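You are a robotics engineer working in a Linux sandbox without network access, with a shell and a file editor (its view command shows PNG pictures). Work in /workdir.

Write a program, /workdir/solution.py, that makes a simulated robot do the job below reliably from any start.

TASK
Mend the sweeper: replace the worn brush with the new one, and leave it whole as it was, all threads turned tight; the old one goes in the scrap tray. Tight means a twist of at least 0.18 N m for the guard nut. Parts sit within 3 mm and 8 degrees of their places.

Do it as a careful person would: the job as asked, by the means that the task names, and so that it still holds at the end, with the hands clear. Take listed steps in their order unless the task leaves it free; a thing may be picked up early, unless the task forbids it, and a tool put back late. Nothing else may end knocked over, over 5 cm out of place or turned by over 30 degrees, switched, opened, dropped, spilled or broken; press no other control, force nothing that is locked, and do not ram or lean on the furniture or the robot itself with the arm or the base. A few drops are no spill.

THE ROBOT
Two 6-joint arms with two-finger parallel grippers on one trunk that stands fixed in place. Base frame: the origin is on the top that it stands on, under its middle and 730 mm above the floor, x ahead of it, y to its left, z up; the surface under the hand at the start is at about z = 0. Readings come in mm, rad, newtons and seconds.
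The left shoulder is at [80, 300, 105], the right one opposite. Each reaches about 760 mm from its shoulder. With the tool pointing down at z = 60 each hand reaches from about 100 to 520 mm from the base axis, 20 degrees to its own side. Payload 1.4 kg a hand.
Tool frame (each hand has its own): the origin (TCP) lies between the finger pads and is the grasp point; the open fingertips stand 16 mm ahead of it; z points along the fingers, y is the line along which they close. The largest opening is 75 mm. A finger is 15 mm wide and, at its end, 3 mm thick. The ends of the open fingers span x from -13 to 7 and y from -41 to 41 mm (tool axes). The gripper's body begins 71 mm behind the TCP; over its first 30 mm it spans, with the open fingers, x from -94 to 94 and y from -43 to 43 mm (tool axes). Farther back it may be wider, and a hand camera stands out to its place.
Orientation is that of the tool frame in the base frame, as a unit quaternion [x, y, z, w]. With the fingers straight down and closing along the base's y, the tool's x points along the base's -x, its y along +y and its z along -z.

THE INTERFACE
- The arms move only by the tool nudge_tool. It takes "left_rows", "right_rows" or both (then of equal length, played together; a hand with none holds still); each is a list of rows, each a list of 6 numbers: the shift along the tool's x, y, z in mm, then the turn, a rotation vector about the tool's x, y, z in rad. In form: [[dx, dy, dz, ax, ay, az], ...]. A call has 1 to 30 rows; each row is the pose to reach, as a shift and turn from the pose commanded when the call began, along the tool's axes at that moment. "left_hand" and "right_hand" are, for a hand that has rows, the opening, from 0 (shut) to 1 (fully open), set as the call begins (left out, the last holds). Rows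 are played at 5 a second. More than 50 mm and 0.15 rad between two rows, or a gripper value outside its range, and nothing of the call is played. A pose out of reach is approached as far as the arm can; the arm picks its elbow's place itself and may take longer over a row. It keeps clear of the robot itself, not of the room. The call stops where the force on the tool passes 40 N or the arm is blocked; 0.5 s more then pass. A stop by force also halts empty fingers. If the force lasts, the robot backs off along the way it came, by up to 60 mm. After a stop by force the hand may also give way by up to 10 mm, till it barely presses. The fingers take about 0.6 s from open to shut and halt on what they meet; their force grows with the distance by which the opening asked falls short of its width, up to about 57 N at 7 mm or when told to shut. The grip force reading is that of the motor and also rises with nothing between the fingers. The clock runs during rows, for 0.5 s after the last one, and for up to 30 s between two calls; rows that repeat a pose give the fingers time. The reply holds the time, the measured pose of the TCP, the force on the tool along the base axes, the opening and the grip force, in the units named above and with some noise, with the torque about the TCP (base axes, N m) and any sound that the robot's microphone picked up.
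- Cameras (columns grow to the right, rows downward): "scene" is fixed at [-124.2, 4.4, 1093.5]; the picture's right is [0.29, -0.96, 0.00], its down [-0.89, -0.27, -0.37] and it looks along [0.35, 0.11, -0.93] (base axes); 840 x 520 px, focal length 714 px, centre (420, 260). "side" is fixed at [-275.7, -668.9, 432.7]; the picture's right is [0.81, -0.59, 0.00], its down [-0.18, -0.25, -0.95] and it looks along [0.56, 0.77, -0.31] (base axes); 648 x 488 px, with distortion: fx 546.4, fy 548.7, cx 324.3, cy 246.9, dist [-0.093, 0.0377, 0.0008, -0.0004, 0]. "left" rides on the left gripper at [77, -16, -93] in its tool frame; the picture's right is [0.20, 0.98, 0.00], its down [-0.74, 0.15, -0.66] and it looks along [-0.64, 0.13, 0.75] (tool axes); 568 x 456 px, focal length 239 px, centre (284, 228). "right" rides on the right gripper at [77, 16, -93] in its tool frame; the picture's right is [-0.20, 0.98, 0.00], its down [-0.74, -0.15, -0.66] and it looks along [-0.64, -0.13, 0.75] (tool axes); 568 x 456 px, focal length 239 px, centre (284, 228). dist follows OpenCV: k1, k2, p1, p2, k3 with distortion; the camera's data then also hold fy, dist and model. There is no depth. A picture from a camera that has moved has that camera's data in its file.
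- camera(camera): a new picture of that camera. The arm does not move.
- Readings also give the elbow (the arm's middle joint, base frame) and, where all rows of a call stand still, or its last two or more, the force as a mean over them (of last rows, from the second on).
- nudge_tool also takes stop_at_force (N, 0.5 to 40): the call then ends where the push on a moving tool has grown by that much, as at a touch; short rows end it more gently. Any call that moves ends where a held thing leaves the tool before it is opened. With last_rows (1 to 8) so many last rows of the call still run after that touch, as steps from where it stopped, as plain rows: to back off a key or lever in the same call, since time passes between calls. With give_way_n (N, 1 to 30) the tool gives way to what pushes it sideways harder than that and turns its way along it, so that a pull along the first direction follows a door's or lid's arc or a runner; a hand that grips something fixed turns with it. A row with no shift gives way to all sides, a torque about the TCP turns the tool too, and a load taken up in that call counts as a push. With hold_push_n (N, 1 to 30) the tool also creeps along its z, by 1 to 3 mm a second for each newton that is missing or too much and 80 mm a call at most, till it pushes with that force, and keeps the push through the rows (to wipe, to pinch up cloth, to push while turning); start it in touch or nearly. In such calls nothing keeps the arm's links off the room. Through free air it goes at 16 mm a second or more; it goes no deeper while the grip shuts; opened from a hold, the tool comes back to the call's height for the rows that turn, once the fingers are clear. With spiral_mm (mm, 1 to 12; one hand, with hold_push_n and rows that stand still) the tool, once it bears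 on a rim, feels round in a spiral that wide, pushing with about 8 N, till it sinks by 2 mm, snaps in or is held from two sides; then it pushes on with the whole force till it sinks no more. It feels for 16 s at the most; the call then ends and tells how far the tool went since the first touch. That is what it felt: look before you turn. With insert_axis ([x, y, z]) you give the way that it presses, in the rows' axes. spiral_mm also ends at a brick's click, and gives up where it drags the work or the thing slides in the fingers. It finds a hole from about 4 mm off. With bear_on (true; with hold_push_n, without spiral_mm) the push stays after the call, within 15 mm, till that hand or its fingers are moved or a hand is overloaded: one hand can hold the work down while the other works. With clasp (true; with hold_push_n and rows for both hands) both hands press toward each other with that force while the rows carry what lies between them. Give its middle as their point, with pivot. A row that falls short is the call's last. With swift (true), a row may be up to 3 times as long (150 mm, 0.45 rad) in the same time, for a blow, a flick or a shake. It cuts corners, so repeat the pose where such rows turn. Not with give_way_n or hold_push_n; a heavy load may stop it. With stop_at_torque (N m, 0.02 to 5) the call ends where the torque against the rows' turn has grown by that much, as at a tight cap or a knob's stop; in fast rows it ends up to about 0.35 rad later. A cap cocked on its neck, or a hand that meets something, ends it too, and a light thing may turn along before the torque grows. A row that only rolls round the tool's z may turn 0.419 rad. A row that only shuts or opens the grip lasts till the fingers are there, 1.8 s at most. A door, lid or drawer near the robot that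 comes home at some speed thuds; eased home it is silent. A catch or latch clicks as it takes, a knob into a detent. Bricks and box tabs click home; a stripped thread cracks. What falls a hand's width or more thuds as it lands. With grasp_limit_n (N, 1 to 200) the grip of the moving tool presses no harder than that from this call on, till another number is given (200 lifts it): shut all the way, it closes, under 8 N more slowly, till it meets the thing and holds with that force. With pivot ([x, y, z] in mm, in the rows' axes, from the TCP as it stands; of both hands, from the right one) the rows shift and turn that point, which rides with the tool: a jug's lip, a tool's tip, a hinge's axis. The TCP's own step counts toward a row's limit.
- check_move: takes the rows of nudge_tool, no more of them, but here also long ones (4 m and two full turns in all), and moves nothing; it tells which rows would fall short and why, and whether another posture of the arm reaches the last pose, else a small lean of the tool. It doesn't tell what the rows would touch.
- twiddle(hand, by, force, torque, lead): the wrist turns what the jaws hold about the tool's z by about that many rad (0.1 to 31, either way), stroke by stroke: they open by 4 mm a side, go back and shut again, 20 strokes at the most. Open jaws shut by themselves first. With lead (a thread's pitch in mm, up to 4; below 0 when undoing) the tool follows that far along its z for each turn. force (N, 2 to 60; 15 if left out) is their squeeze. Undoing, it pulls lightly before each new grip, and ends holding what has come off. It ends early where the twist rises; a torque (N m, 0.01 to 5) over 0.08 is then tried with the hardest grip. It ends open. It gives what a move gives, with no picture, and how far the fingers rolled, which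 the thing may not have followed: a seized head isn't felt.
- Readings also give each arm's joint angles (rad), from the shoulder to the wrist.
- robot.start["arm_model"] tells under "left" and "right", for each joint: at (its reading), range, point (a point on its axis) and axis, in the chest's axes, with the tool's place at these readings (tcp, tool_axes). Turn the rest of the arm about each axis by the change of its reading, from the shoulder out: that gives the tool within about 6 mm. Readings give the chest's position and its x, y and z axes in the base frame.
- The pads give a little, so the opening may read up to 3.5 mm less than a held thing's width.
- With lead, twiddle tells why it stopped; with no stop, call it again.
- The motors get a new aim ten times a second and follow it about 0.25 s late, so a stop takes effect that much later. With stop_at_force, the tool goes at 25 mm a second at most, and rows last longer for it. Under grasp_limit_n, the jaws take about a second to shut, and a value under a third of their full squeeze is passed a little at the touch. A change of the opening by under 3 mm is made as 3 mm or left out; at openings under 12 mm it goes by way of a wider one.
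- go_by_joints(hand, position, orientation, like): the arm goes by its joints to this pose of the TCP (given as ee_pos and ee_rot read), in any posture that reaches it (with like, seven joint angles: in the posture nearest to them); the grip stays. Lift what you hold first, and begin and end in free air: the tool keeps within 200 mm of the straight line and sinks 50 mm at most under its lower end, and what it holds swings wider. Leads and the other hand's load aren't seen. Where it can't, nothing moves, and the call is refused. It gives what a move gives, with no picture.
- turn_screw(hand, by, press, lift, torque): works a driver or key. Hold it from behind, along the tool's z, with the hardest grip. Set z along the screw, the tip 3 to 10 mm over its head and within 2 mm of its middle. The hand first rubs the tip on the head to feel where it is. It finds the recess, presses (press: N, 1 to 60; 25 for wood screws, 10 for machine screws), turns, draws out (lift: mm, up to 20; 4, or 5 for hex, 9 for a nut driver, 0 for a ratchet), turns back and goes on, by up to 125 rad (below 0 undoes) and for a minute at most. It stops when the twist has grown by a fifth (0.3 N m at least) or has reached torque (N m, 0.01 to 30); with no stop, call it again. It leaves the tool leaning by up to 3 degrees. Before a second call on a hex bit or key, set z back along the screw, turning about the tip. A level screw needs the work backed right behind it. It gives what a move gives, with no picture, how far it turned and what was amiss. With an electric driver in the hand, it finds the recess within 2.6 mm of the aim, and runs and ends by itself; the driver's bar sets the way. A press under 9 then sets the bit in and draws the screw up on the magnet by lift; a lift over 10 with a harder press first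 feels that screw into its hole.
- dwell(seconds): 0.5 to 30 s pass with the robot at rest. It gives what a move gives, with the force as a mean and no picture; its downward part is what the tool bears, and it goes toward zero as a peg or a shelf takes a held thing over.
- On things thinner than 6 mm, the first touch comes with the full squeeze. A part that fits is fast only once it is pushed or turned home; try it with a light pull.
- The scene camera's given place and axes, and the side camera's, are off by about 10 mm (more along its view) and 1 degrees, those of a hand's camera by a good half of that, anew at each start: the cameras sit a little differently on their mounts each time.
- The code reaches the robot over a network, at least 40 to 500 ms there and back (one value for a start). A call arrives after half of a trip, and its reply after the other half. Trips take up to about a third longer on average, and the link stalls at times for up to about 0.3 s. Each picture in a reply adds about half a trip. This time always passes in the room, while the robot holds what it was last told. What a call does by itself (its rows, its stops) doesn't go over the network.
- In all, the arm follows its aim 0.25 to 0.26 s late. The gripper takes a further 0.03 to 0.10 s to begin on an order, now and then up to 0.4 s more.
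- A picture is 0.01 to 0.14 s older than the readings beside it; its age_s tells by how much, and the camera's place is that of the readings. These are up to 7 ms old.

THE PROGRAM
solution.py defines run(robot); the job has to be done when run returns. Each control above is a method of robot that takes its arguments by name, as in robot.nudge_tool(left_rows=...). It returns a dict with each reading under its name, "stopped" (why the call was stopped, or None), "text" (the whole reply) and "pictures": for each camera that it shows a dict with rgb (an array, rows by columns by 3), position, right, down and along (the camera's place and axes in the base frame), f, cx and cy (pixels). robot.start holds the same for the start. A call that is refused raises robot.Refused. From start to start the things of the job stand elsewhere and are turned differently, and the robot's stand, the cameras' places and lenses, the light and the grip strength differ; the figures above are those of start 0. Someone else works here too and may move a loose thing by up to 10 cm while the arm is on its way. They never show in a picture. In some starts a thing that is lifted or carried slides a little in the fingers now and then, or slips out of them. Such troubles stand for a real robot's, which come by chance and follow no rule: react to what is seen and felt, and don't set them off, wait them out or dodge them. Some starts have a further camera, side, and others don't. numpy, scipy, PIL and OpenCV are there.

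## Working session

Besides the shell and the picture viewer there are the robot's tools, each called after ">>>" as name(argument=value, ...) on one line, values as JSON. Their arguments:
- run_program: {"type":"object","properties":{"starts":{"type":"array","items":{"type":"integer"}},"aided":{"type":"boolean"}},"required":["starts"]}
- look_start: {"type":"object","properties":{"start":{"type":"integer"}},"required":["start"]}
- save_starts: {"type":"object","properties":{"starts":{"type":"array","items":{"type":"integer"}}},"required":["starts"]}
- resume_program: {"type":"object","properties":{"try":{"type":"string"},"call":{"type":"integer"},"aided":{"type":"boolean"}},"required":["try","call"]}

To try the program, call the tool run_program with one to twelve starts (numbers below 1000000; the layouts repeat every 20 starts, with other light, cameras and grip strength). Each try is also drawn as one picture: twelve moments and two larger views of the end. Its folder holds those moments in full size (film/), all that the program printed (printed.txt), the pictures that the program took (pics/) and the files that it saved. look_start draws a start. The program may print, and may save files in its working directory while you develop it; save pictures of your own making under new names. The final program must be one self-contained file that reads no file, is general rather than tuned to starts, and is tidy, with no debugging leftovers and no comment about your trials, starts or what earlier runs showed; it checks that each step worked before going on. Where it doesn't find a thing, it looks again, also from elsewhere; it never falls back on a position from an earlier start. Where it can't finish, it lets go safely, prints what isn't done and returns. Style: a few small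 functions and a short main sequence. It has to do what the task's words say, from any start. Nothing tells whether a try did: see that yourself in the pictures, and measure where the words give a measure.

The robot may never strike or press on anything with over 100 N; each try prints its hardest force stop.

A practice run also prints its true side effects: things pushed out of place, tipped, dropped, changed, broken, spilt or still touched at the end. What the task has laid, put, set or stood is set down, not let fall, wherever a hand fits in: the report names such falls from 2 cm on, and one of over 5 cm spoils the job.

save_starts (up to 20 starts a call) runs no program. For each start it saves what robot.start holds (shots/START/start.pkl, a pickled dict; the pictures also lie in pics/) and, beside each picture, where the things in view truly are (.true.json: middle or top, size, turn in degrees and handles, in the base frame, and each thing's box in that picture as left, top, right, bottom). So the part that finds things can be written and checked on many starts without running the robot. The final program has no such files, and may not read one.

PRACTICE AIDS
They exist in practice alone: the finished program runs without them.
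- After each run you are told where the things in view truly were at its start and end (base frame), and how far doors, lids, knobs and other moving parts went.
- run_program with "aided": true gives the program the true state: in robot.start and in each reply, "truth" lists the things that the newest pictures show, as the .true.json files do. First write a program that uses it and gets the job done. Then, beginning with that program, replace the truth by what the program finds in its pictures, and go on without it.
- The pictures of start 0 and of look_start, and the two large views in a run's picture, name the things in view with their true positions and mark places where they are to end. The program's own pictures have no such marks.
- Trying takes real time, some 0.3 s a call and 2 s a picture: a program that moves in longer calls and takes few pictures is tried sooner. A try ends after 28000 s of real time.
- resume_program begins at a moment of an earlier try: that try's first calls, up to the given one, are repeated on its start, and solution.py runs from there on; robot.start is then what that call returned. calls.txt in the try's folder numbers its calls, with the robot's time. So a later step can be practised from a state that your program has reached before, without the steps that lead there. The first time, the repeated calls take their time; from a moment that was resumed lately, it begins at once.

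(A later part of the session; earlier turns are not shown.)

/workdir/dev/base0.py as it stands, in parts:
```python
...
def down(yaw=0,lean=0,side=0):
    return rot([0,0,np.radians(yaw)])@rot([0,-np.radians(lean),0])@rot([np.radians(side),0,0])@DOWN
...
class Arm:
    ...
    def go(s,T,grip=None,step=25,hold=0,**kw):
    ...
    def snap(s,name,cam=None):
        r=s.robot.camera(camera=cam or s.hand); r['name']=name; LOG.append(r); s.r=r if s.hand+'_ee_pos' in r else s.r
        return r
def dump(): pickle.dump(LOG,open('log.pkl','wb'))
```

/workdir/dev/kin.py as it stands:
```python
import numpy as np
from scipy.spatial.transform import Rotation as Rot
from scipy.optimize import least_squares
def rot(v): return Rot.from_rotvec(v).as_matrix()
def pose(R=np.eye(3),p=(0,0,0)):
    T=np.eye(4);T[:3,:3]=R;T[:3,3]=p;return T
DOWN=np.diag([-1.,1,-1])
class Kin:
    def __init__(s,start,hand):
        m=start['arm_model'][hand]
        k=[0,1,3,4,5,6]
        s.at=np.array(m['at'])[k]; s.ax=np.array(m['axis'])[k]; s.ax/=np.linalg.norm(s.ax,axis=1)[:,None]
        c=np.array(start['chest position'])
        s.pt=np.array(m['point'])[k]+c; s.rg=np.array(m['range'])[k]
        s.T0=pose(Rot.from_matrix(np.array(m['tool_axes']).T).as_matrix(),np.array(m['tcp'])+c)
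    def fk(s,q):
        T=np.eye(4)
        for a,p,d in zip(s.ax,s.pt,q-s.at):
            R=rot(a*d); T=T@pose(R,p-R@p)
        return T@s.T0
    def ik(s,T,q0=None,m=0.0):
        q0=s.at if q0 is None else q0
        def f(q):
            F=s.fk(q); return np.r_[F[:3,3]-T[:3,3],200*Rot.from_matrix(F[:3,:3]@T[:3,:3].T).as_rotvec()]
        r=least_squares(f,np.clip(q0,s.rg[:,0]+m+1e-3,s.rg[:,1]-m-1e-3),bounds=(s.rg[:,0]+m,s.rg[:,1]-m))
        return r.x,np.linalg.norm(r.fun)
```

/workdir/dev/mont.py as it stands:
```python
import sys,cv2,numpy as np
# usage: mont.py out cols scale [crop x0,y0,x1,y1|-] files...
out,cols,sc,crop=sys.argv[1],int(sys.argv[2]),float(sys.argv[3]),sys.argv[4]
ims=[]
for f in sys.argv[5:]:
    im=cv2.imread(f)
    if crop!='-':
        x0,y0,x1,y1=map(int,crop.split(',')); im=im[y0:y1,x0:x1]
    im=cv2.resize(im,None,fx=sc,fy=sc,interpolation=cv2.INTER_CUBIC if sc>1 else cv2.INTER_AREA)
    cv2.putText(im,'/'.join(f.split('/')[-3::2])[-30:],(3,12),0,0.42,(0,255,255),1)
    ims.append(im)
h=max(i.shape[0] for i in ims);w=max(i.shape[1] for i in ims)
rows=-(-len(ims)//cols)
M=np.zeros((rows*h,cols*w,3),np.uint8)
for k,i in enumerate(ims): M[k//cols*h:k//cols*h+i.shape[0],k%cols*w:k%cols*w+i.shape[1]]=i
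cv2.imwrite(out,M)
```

View /tmp/a.png

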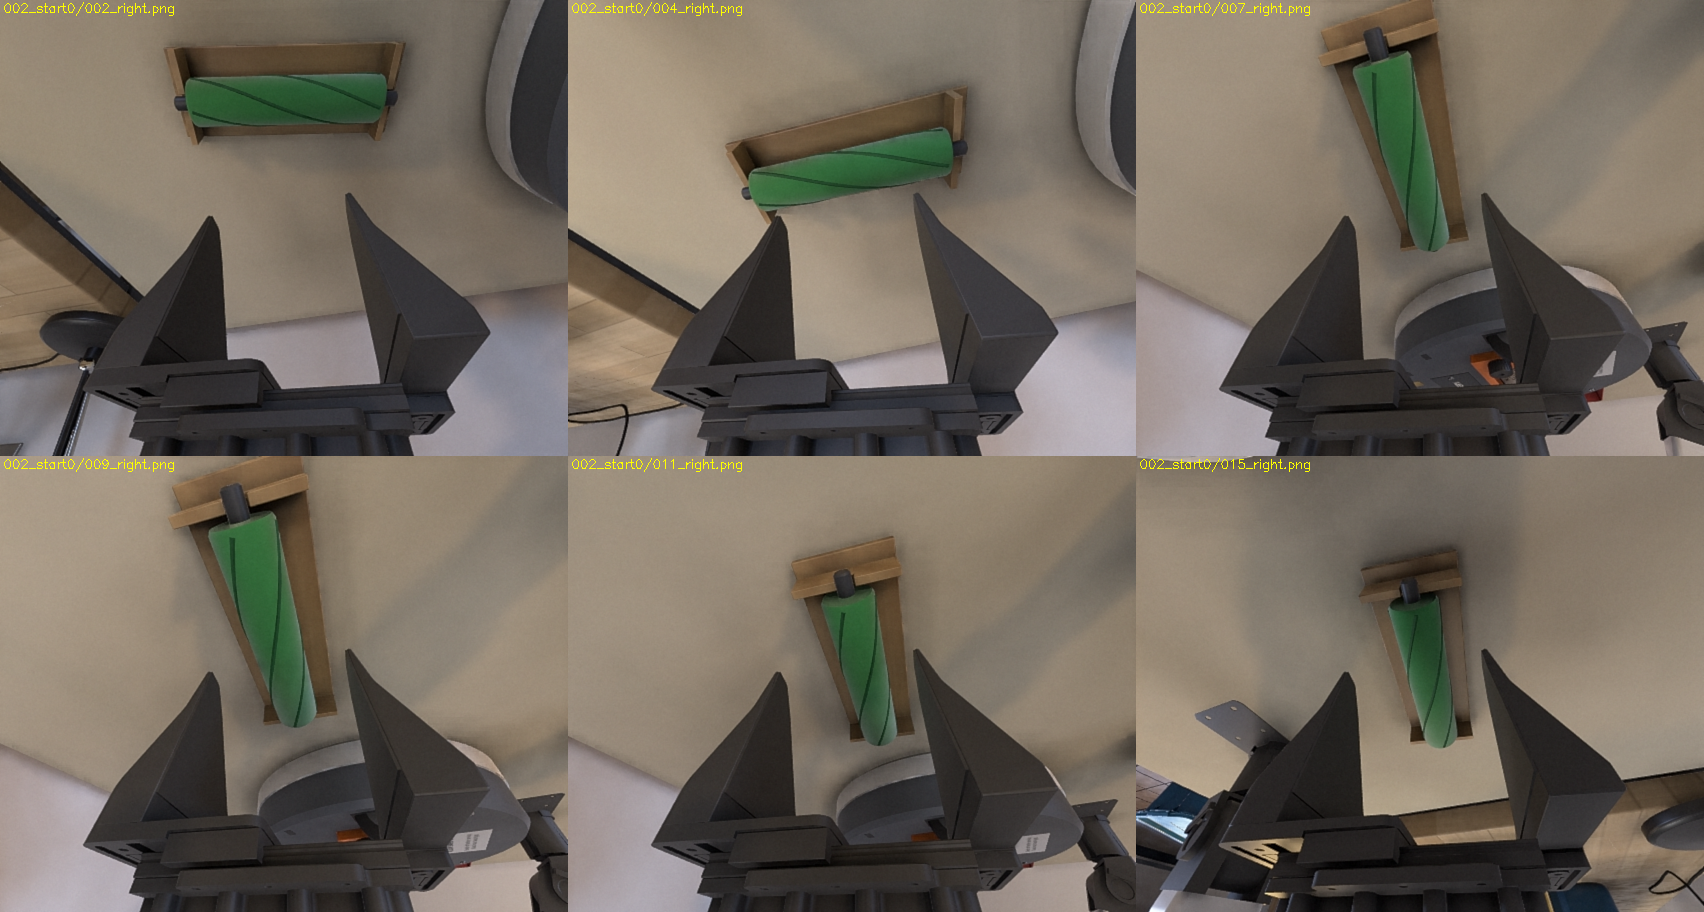

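View /tmp/b.png

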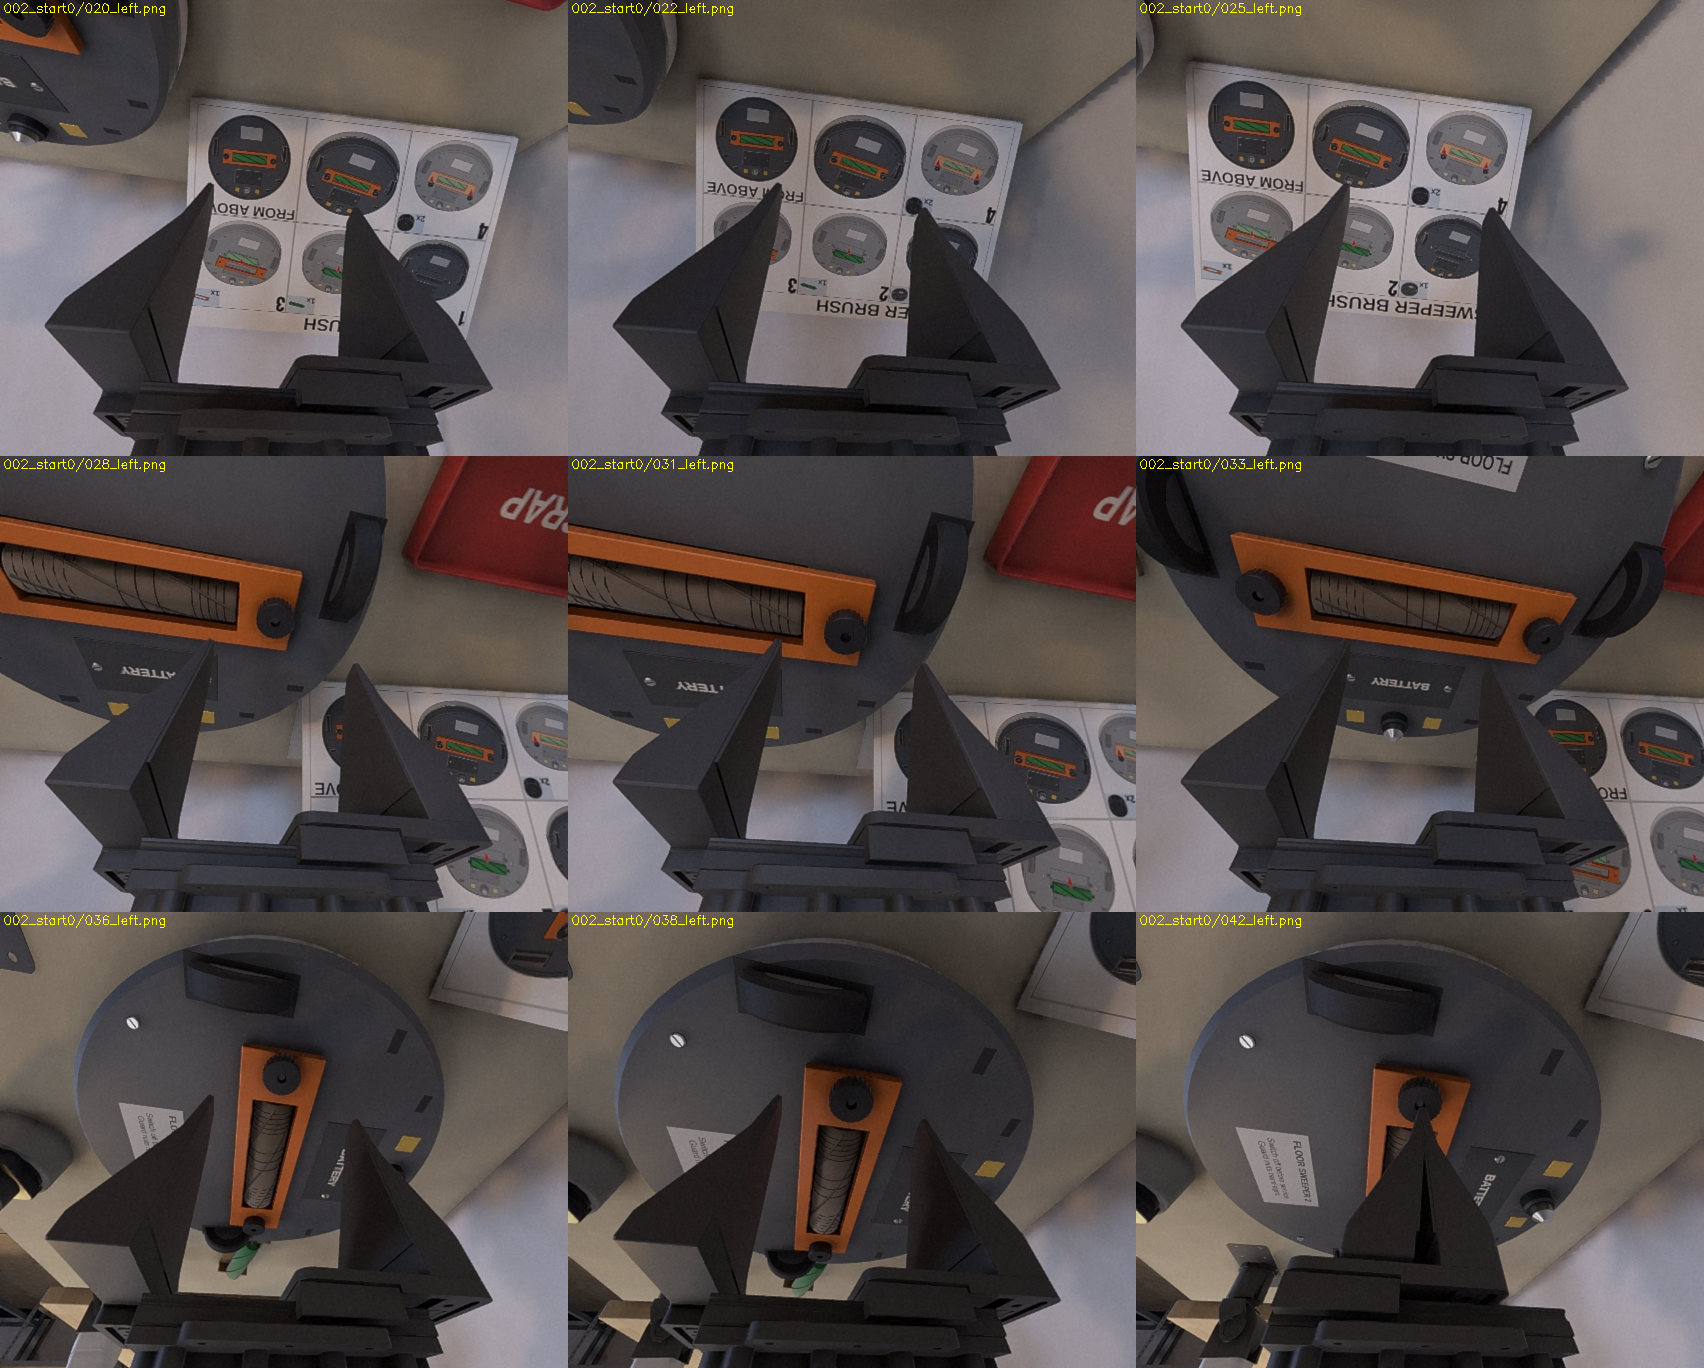

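```bash
cd /workdir; cat > /tmp/c.py <<'E'
import sys,pickle; sys.path.insert(0,'dev')
from kin import *
for i in range(8):
    s=pickle.load(open(f'shots/{i}/start.pkl','rb'))
    for h in ['left','right']:
        T=pose(Rot.from_quat(s[h+'_ee_rot']).as_matrix(),s[h+'_ee_pos'])
        p=s['pictures'][h]; C=pose(np.c_[p['right'],p['down'],p['along']],p['position'])
        X=np.linalg.inv(T)@C
        print(i,h,X[:3,3].round(1),X[:3,:3].T.round(3).tolist(),p['f'])
E
python3 /tmp/c.py; python3 dev/mont.py /tmp/a.png 4 0.75 - shots/{1,2,3,4,5,6,7,8,9,10,11,12}/pics/000_right.png;  python3 dev/mont.py /tmp/b.png 2 2.5 130,120,430,320 runs/002_start0/pics/0{31,38,40,42}_left.png
```

```text
0 left [ 78.5 -16.3 -93.6] [[0.202, 0.979, -0.001], [-0.737, 0.152, -0.658], [-0.645, 0.133, 0.753]] 239.3
0 right [ 77.1  15.8 -93.8] [[-0.205, 0.979, -0.001], [-0.738, -0.155, -0.657], [-0.643, -0.134, 0.754]] 239.3
1 left [ 76.5 -15.  -94. ] [[0.203, 0.979, 0.0], [-0.739, 0.154, -0.656], [-0.642, 0.133, 0.755]] 239.3
1 right [ 77.8  16.7 -93.8] [[-0.204, 0.979, -0.002], [-0.739, -0.155, -0.656], [-0.642, -0.132, 0.755]] 239.3
2 left [ 78.7 -14.5 -93.6] [[0.203, 0.979, 0.002], [-0.738, 0.154, -0.656], [-0.643, 0.132, 0.754]] 239.3
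2 right [ 77.8  15.6 -93.9] [[-0.201, 0.98, 0.002], [-0.739, -0.151, -0.657], [-0.643, -0.134, 0.754]] 239.3
3 left [ 77.4 -17.  -93.1] [[0.203, 0.979, -0.001], [-0.738, 0.152, -0.657], [-0.644, 0.134, 0.754]] 239.3
3 right [ 77.2  16.1 -93.5] [[-0.202, 0.979, 0.0], [-0.738, -0.152, -0.657], [-0.643, -0.133, 0.754]] 239.3
4 left [ 78.4 -15.9 -93.3] [[0.203, 0.979, -0.002], [-0.738, 0.152, -0.658], [-0.644, 0.135, 0.753]] 239.3
4 right [ 77.5  15.8 -94.1] [[-0.203, 0.979, -0.0], [-0.739, -0.153, -0.656], [-0.643, -0.133, 0.755]] 239.3
5 left [ 78.2 -17.2 -93.4] [[0.202, 0.979, 0.0], [-0.738, 0.153, -0.657], [-0.643, 0.133, 0.754]] 239.3
5 right [ 77.2  15.7 -93.8] [[-0.203, 0.979, 0.002], [-0.737, -0.152, -0.658], [-0.644, -0.135, 0.753]] 239.3
6 left [ 78.2 -16.9 -93.7] [[0.203, 0.979, 0.002], [-0.74, 0.155, -0.655], [-0.642, 0.131, 0.755]] 239.3
6 right [ 77.3  16.  -93.9] [[-0.205, 0.979, 0.002], [-0.738, -0.154, -0.657], [-0.642, -0.136, 0.754]] 239.3
7 left [ 78.5 -15.6 -93.5] [[0.202, 0.979, -0.001], [-0.74, 0.152, -0.655], [-0.642, 0.133, 0.755]] 239.3
7 right [ 77.6  15.7 -93.7] [[-0.204, 0.979, 0.001], [-0.738, -0.153, -0.657], [-0.643, -0.135, 0.754]] 239.3
```

View /tmp/a.png

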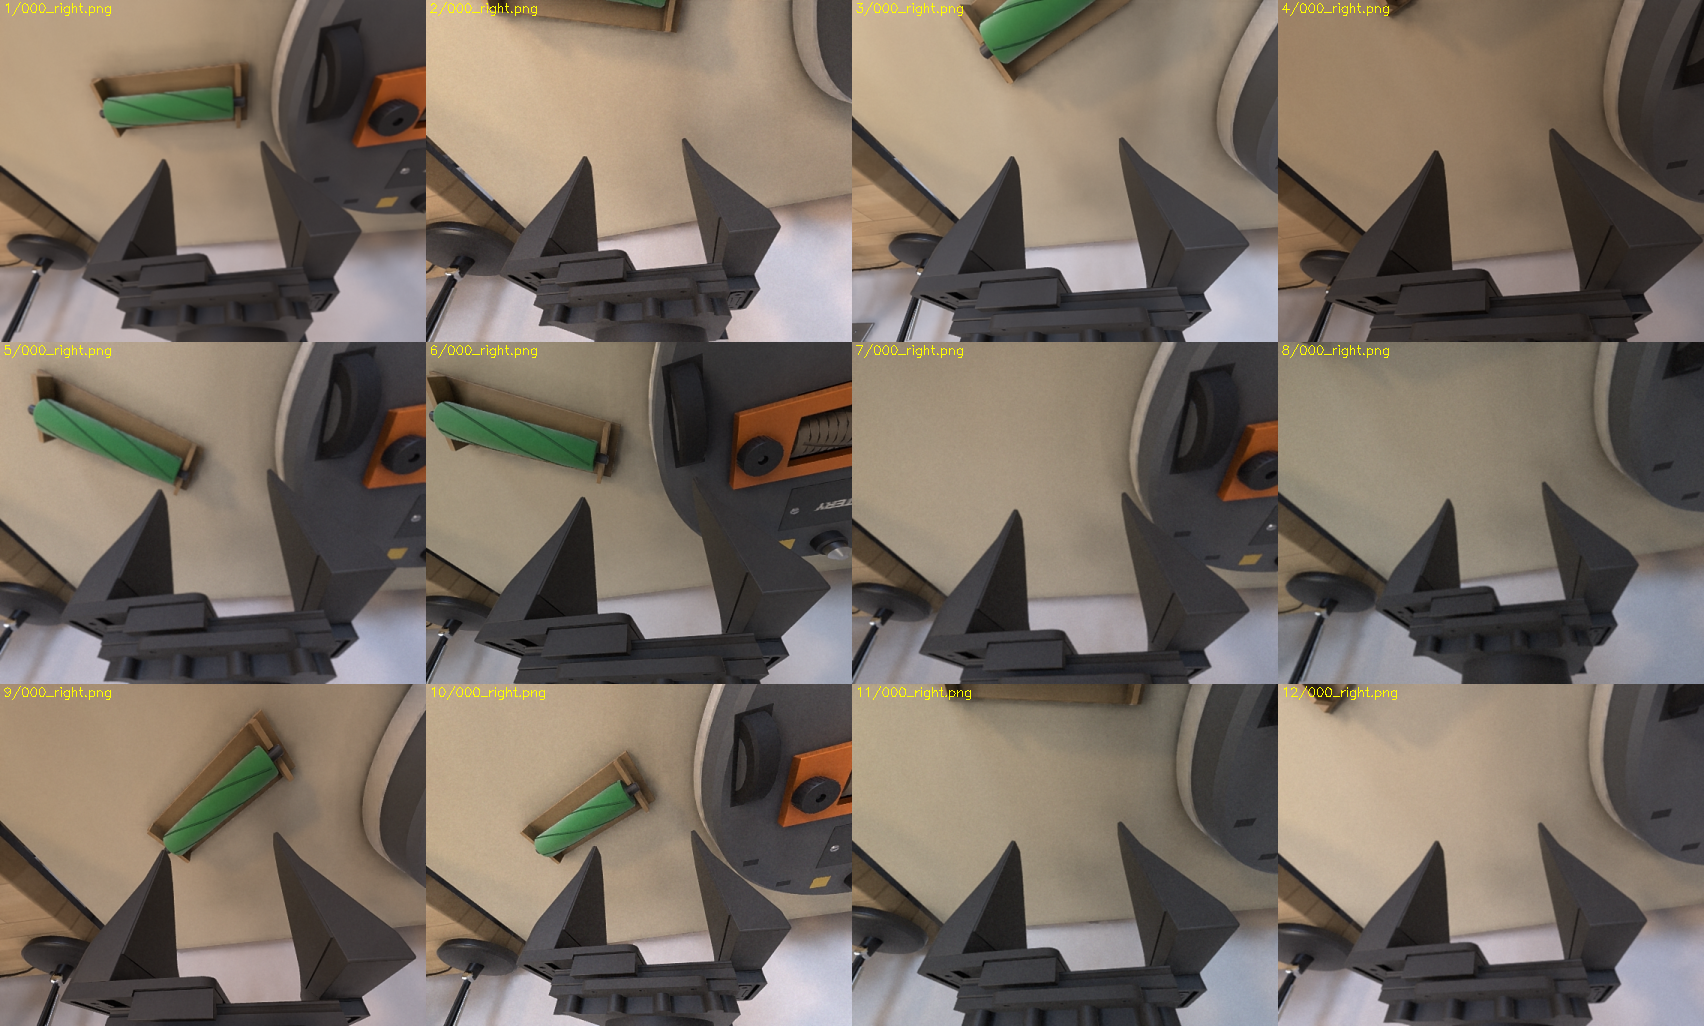

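View /tmp/b.png

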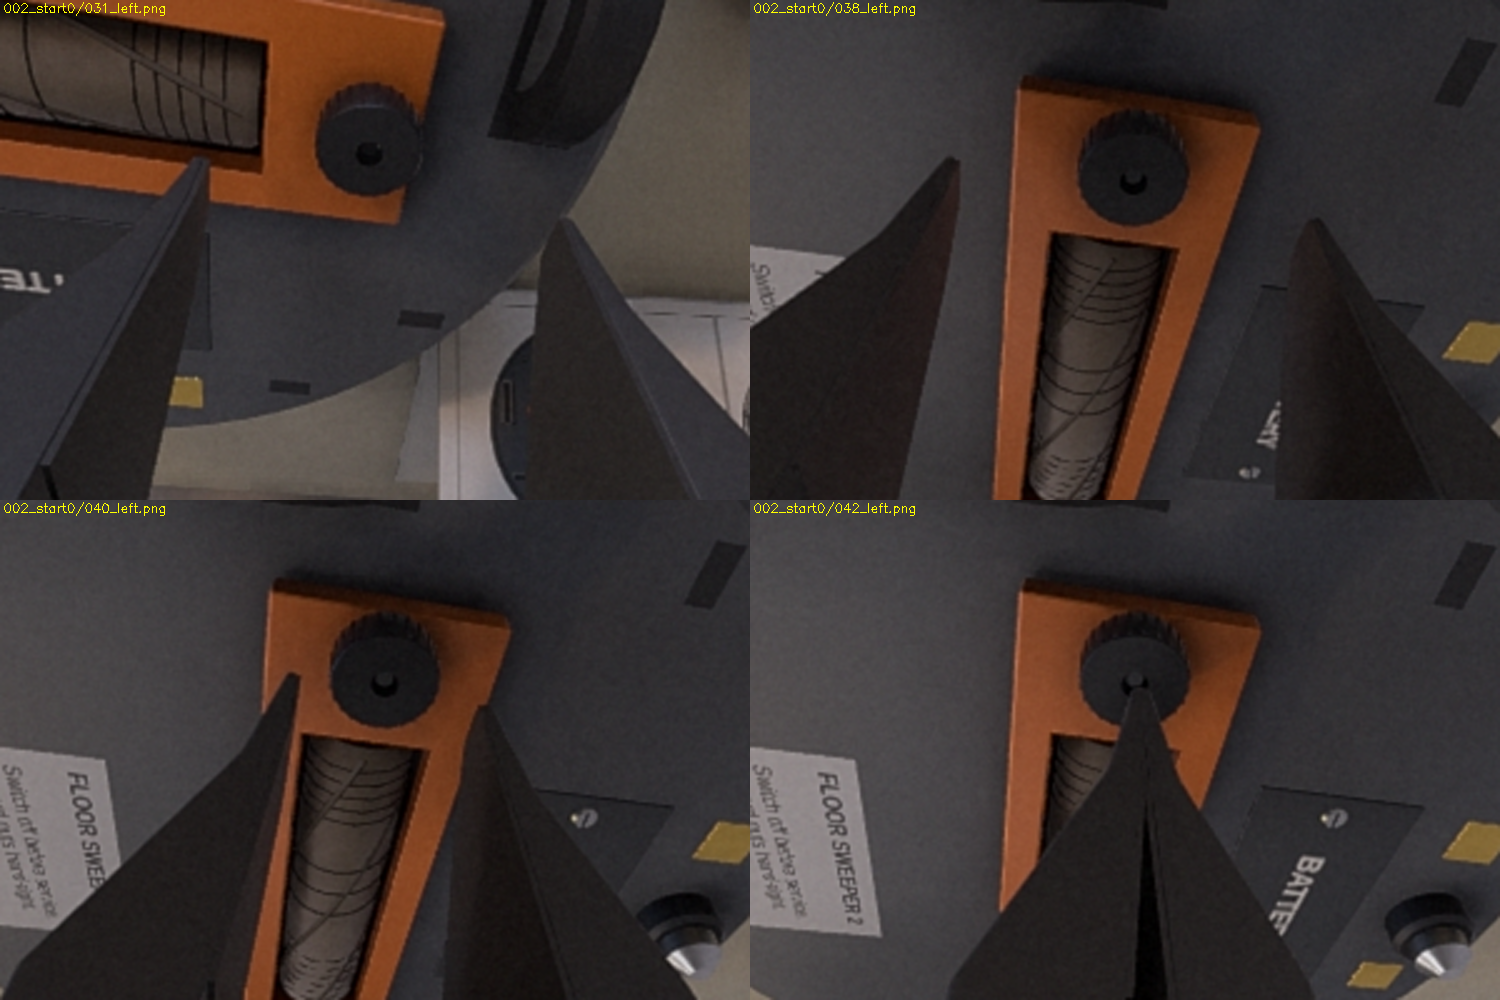

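```bash
cd /workdir; cat > dev/vis0.py <<'E'
import json,cv2,numpy as np,sys
from scipy.spatial.transform import Rotation as Rot
from scipy.optimize import least_squares
from scipy.ndimage import map_coordinates
def rot(v): return Rot.from_rotvec(v).as_matrix()
def rvec(R): return Rot.from_matrix(R).as_rotvec()
def pose(R=np.eye(3),p=(0,0,0)):
    T=np.eye(4);T[:3,:3]=R;T[:3,3]=p;return T
def twist(v): return pose(rot(v[3:6]),v[:3])
inv=np.linalg.inv
def load(f):
    p=json.load(open(f[:-4]+'.json')); p['rgb']=cv2.imread(f)[:,:,::-1].copy()
    p['T']=pose(Rot.from_matrix(np.c_[p['right'],p['down'],p['along']]).as_matrix(),p['position']); return p
def ap(T,P): return np.asarray(P,float)@T[:3,:3].T+T[:3,3]
def proj(p,T,P):
    Q=ap(inv(T),P); return Q[...,:2]/Q[...,2:]*p['f']+[p['cx'],p['cy']]
def back(p,T,uv,z):
    uv=np.asarray(uv,float); d=np.concatenate([(uv-[p['cx'],p['cy']])/p['f'],np.ones(uv.shape[:-1]+(1,))],-1)@T[:3,:3].T
    return T[:3,3]+d*((z-T[2,3])/d[...,2:])
def ortho(p,T,z,x0,x1,y0,y1,s):
    # picture: up = +x, left = +y
    X,Y=np.meshgrid(np.arange(x1,x0,-1/s),np.arange(y1,y0,-1/s),indexing='ij')
    uv=proj(p,T,np.stack([X,Y,X*0+z],-1)).astype(np.float32)
    return cv2.remap(p['rgb'],uv[...,0]-0.5,uv[...,1]-0.5,cv2.INTER_CUBIC)
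def save(f,im): cv2.imwrite(f,np.ascontiguousarray(im[:,:,::-1]))
E
cat > /tmp/d.py <<'E'
import sys; sys.path.insert(0,'dev')
from vis0 import *
P='runs/002_start0/pics/'
ims=[]
for f in ['033_left','036_left']:
    p=load(P+f+'.png'); T=pose(p=[-300,-90,0])@p['T']
    c=np.array([[29,110,81],[29,-110,81],[-29,-110,81],[-29,110,81]])
    print(proj(p,T,c).round(1))
    im=cv2.resize(p['rgb'],None,fx=3,fy=3,interpolation=cv2.INTER_CUBIC)
    im=(255*(im/255.)**0.7).astype(np.uint8)
    for u in proj(p,T,c): cv2.circle(im,tuple((u*3).astype(int)),3,(0,255,0),-1)
    ims.append(im)
save('/tmp/a.png',ims[0][:950])
E
python3 /tmp/d.py
```

```text
[[399.  216. ]
 [131.6 170.8]
 [110.6  84.5]
 [440.2 154. ]]
[[329.7 152.7]
 [274.6 313. ]
 [229.4 308. ]
 [247.5 135.9]]
```

View /tmp/a.png

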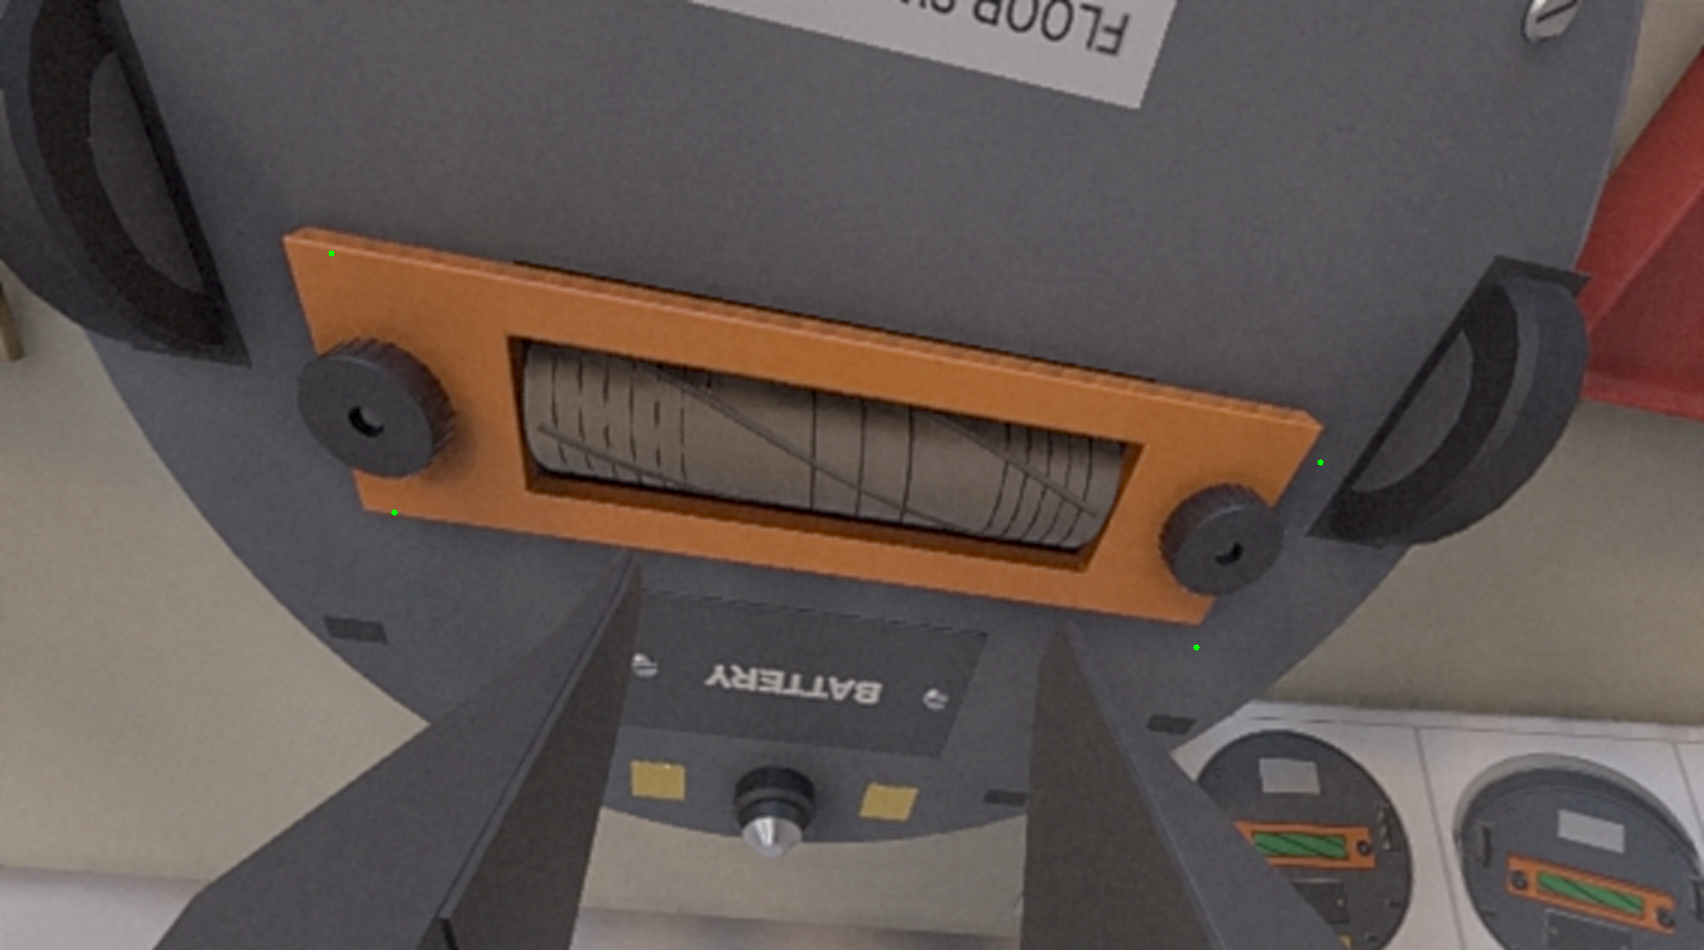

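```bash
cd /workdir; cat > /tmp/d.py <<'E'
import sys; sys.path.insert(0,'dev')
from vis0 import *
P='runs/002_start0/pics/'
c=np.array([[29,110,81],[29,-110,81],[-29,-110,81],[-29,110,81]])
p=load(P+'033_left.png'); T=pose(p=[-300,-90,0])@p['T']
uv=np.array([[1198,625],[364,508],[284,238],[1322,428]])/3
r=least_squares(lambda v:(proj(p,T@twist(v),c)-uv).ravel(),np.zeros(6),x_scale=[1,1,1,.01,.01,.01]); print(r.x,r.fun)
T1=T@twist(r.x)
print('window',back(p,T1,np.array([[508,335],[1144,445],[1087,572],[527,490]])/3,81).round(1))
print('nuts',back(p,T1,np.array([[366,420],[1229,553]])/3,93).round(1))
o=ortho(p,T1,72,-175,175,-175,175,2.5)
p2=load(P+'036_left.png'); T=pose(p=[-300,-90,0])@p2['T']
uv=np.array([[325,148],[277,314.5],[230,311.5],[242,136.5]])
r2=least_squares(lambda v:(proj(p2,T@twist(v),c)-uv).ravel(),np.zeros(6),x_scale=[1,1,1,.01,.01,.01]); print(r2.x,r2.fun)
o2=ortho(p2,T@twist(r2.x),72,-175,175,-175,175,2.5)
o=(255*(np.hstack([o,o2])/255.)**0.7).astype(np.uint8)
for k in range(-150,151,50):
    for off in (0,875):
        cv2.line(o,(off+int((175-k)*2.5),0),(off+int((175-k)*2.5),875),(0,255,0),1)
    cv2.line(o,(0,int((175-k)*2.5)),(1750,int((175-k)*2.5)),(0,255,0),1)
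save('/tmp/a.png',o)
E
python3 /tmp/d.py
```

```text
[ 2.76944509e+00  1.27983763e+00  5.56600625e+00 -9.38889142e-03
 -2.79975101e-03  2.84952627e-02] [-0.05859289  0.25723545  0.51444688  0.27528479 -0.26309517 -0.28788341
 -0.12050793 -0.12144144]
window [[-18.1 -70.5  81. ]
 [-18.2  71.3  81. ]
 [ 17.1  71.8  81. ]
 [ 17.3 -70.9  81. ]]
nuts [[ -0.3 -97.1  93. ]
 [ -0.6  97.5  93. ]]
[-4.77364808  2.21620524  0.95210997  0.00723814  0.02819608  0.05994471] [-0.07554629  0.69873182 -0.41437068 -0.50193223  0.65334642  0.58573191
 -0.06307655 -0.71415696]
```

View /tmp/a.png

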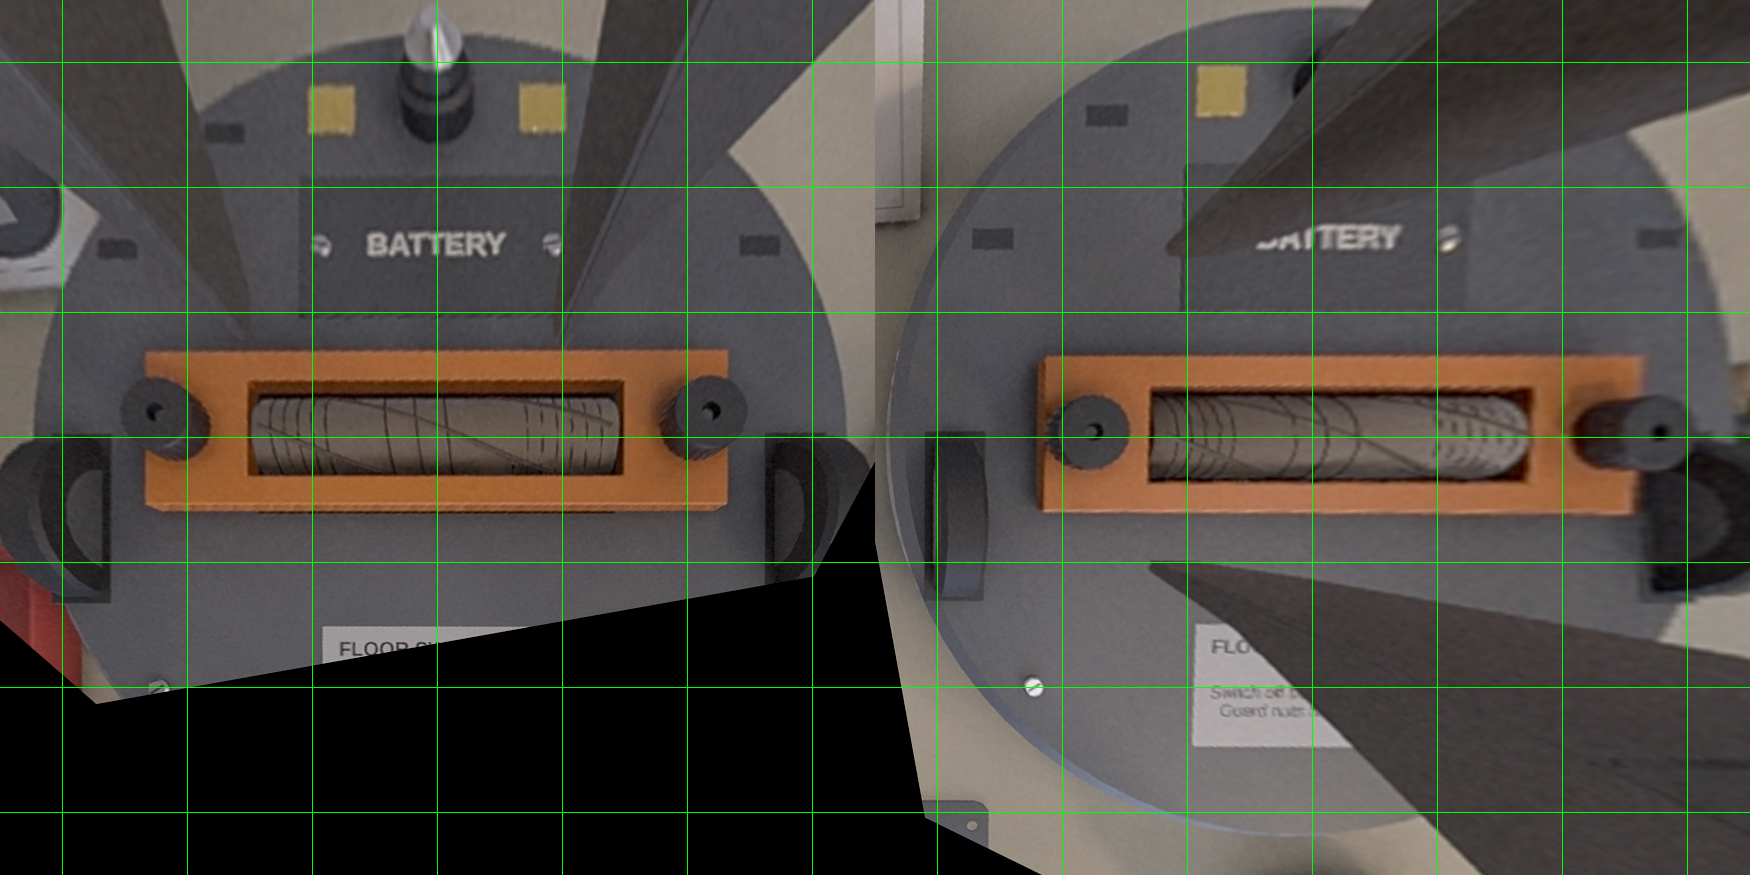

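```bash
cd /workdir; sed -i "s/r\['name'\]=name; LOG.append(r); s.r=r if s.hand+'_ee_pos' in r else s.r/r['name']=name; r['hand']=s.hand; r['read']={k:v for k,v in s.r.items() if k not in('truth','text','pictures')}; r['cmd']=s.cmd.copy(); LOG.append(r)/" dev/base0.py
cat dev/base0.py - > solution.py <<'E'
def run(robot):
    L,R=Arm(robot,'left'),Arm(robot,'right')
    sw=[t for t in robot.start['truth'] if t['name']=='upturned sweeper'][0]['centre']
    S=np.array([sw[0],sw[1],0])
    for A,s in ((L,1),(R,-1)):
        p=A.cmd[:3,3].copy()
        A.go(pose(down(0),[280,s*296,150]))
        A.go(pose(down(-s*80,-15),[170,s*150,130]))
        for g in (1,0.7,0.45,0.25,0):
            A.go(A.cmd,grip=g,hold=3); A.snap('finger')
        A.go(pose(down(-s*40,10),[230,s*200,160]),grip=1)
        for yaw,lean,d in [(-30,15,(-30,97,150)),(-60,15,(0,97,135)),(-90,10,(0,97,125)),(-90,15,(0,40,125)),(-50,20,(-80,60,130)),(0,20,(-80,60,130))]:
            A.go(pose(down(s*yaw,lean),S+[d[0],s*d[1],d[2]]),hold=2); A.snap('deck')
        A.go(pose(down(0,10),[260,s*296,160]))
    dump()
E
```

```text
(no output)
```

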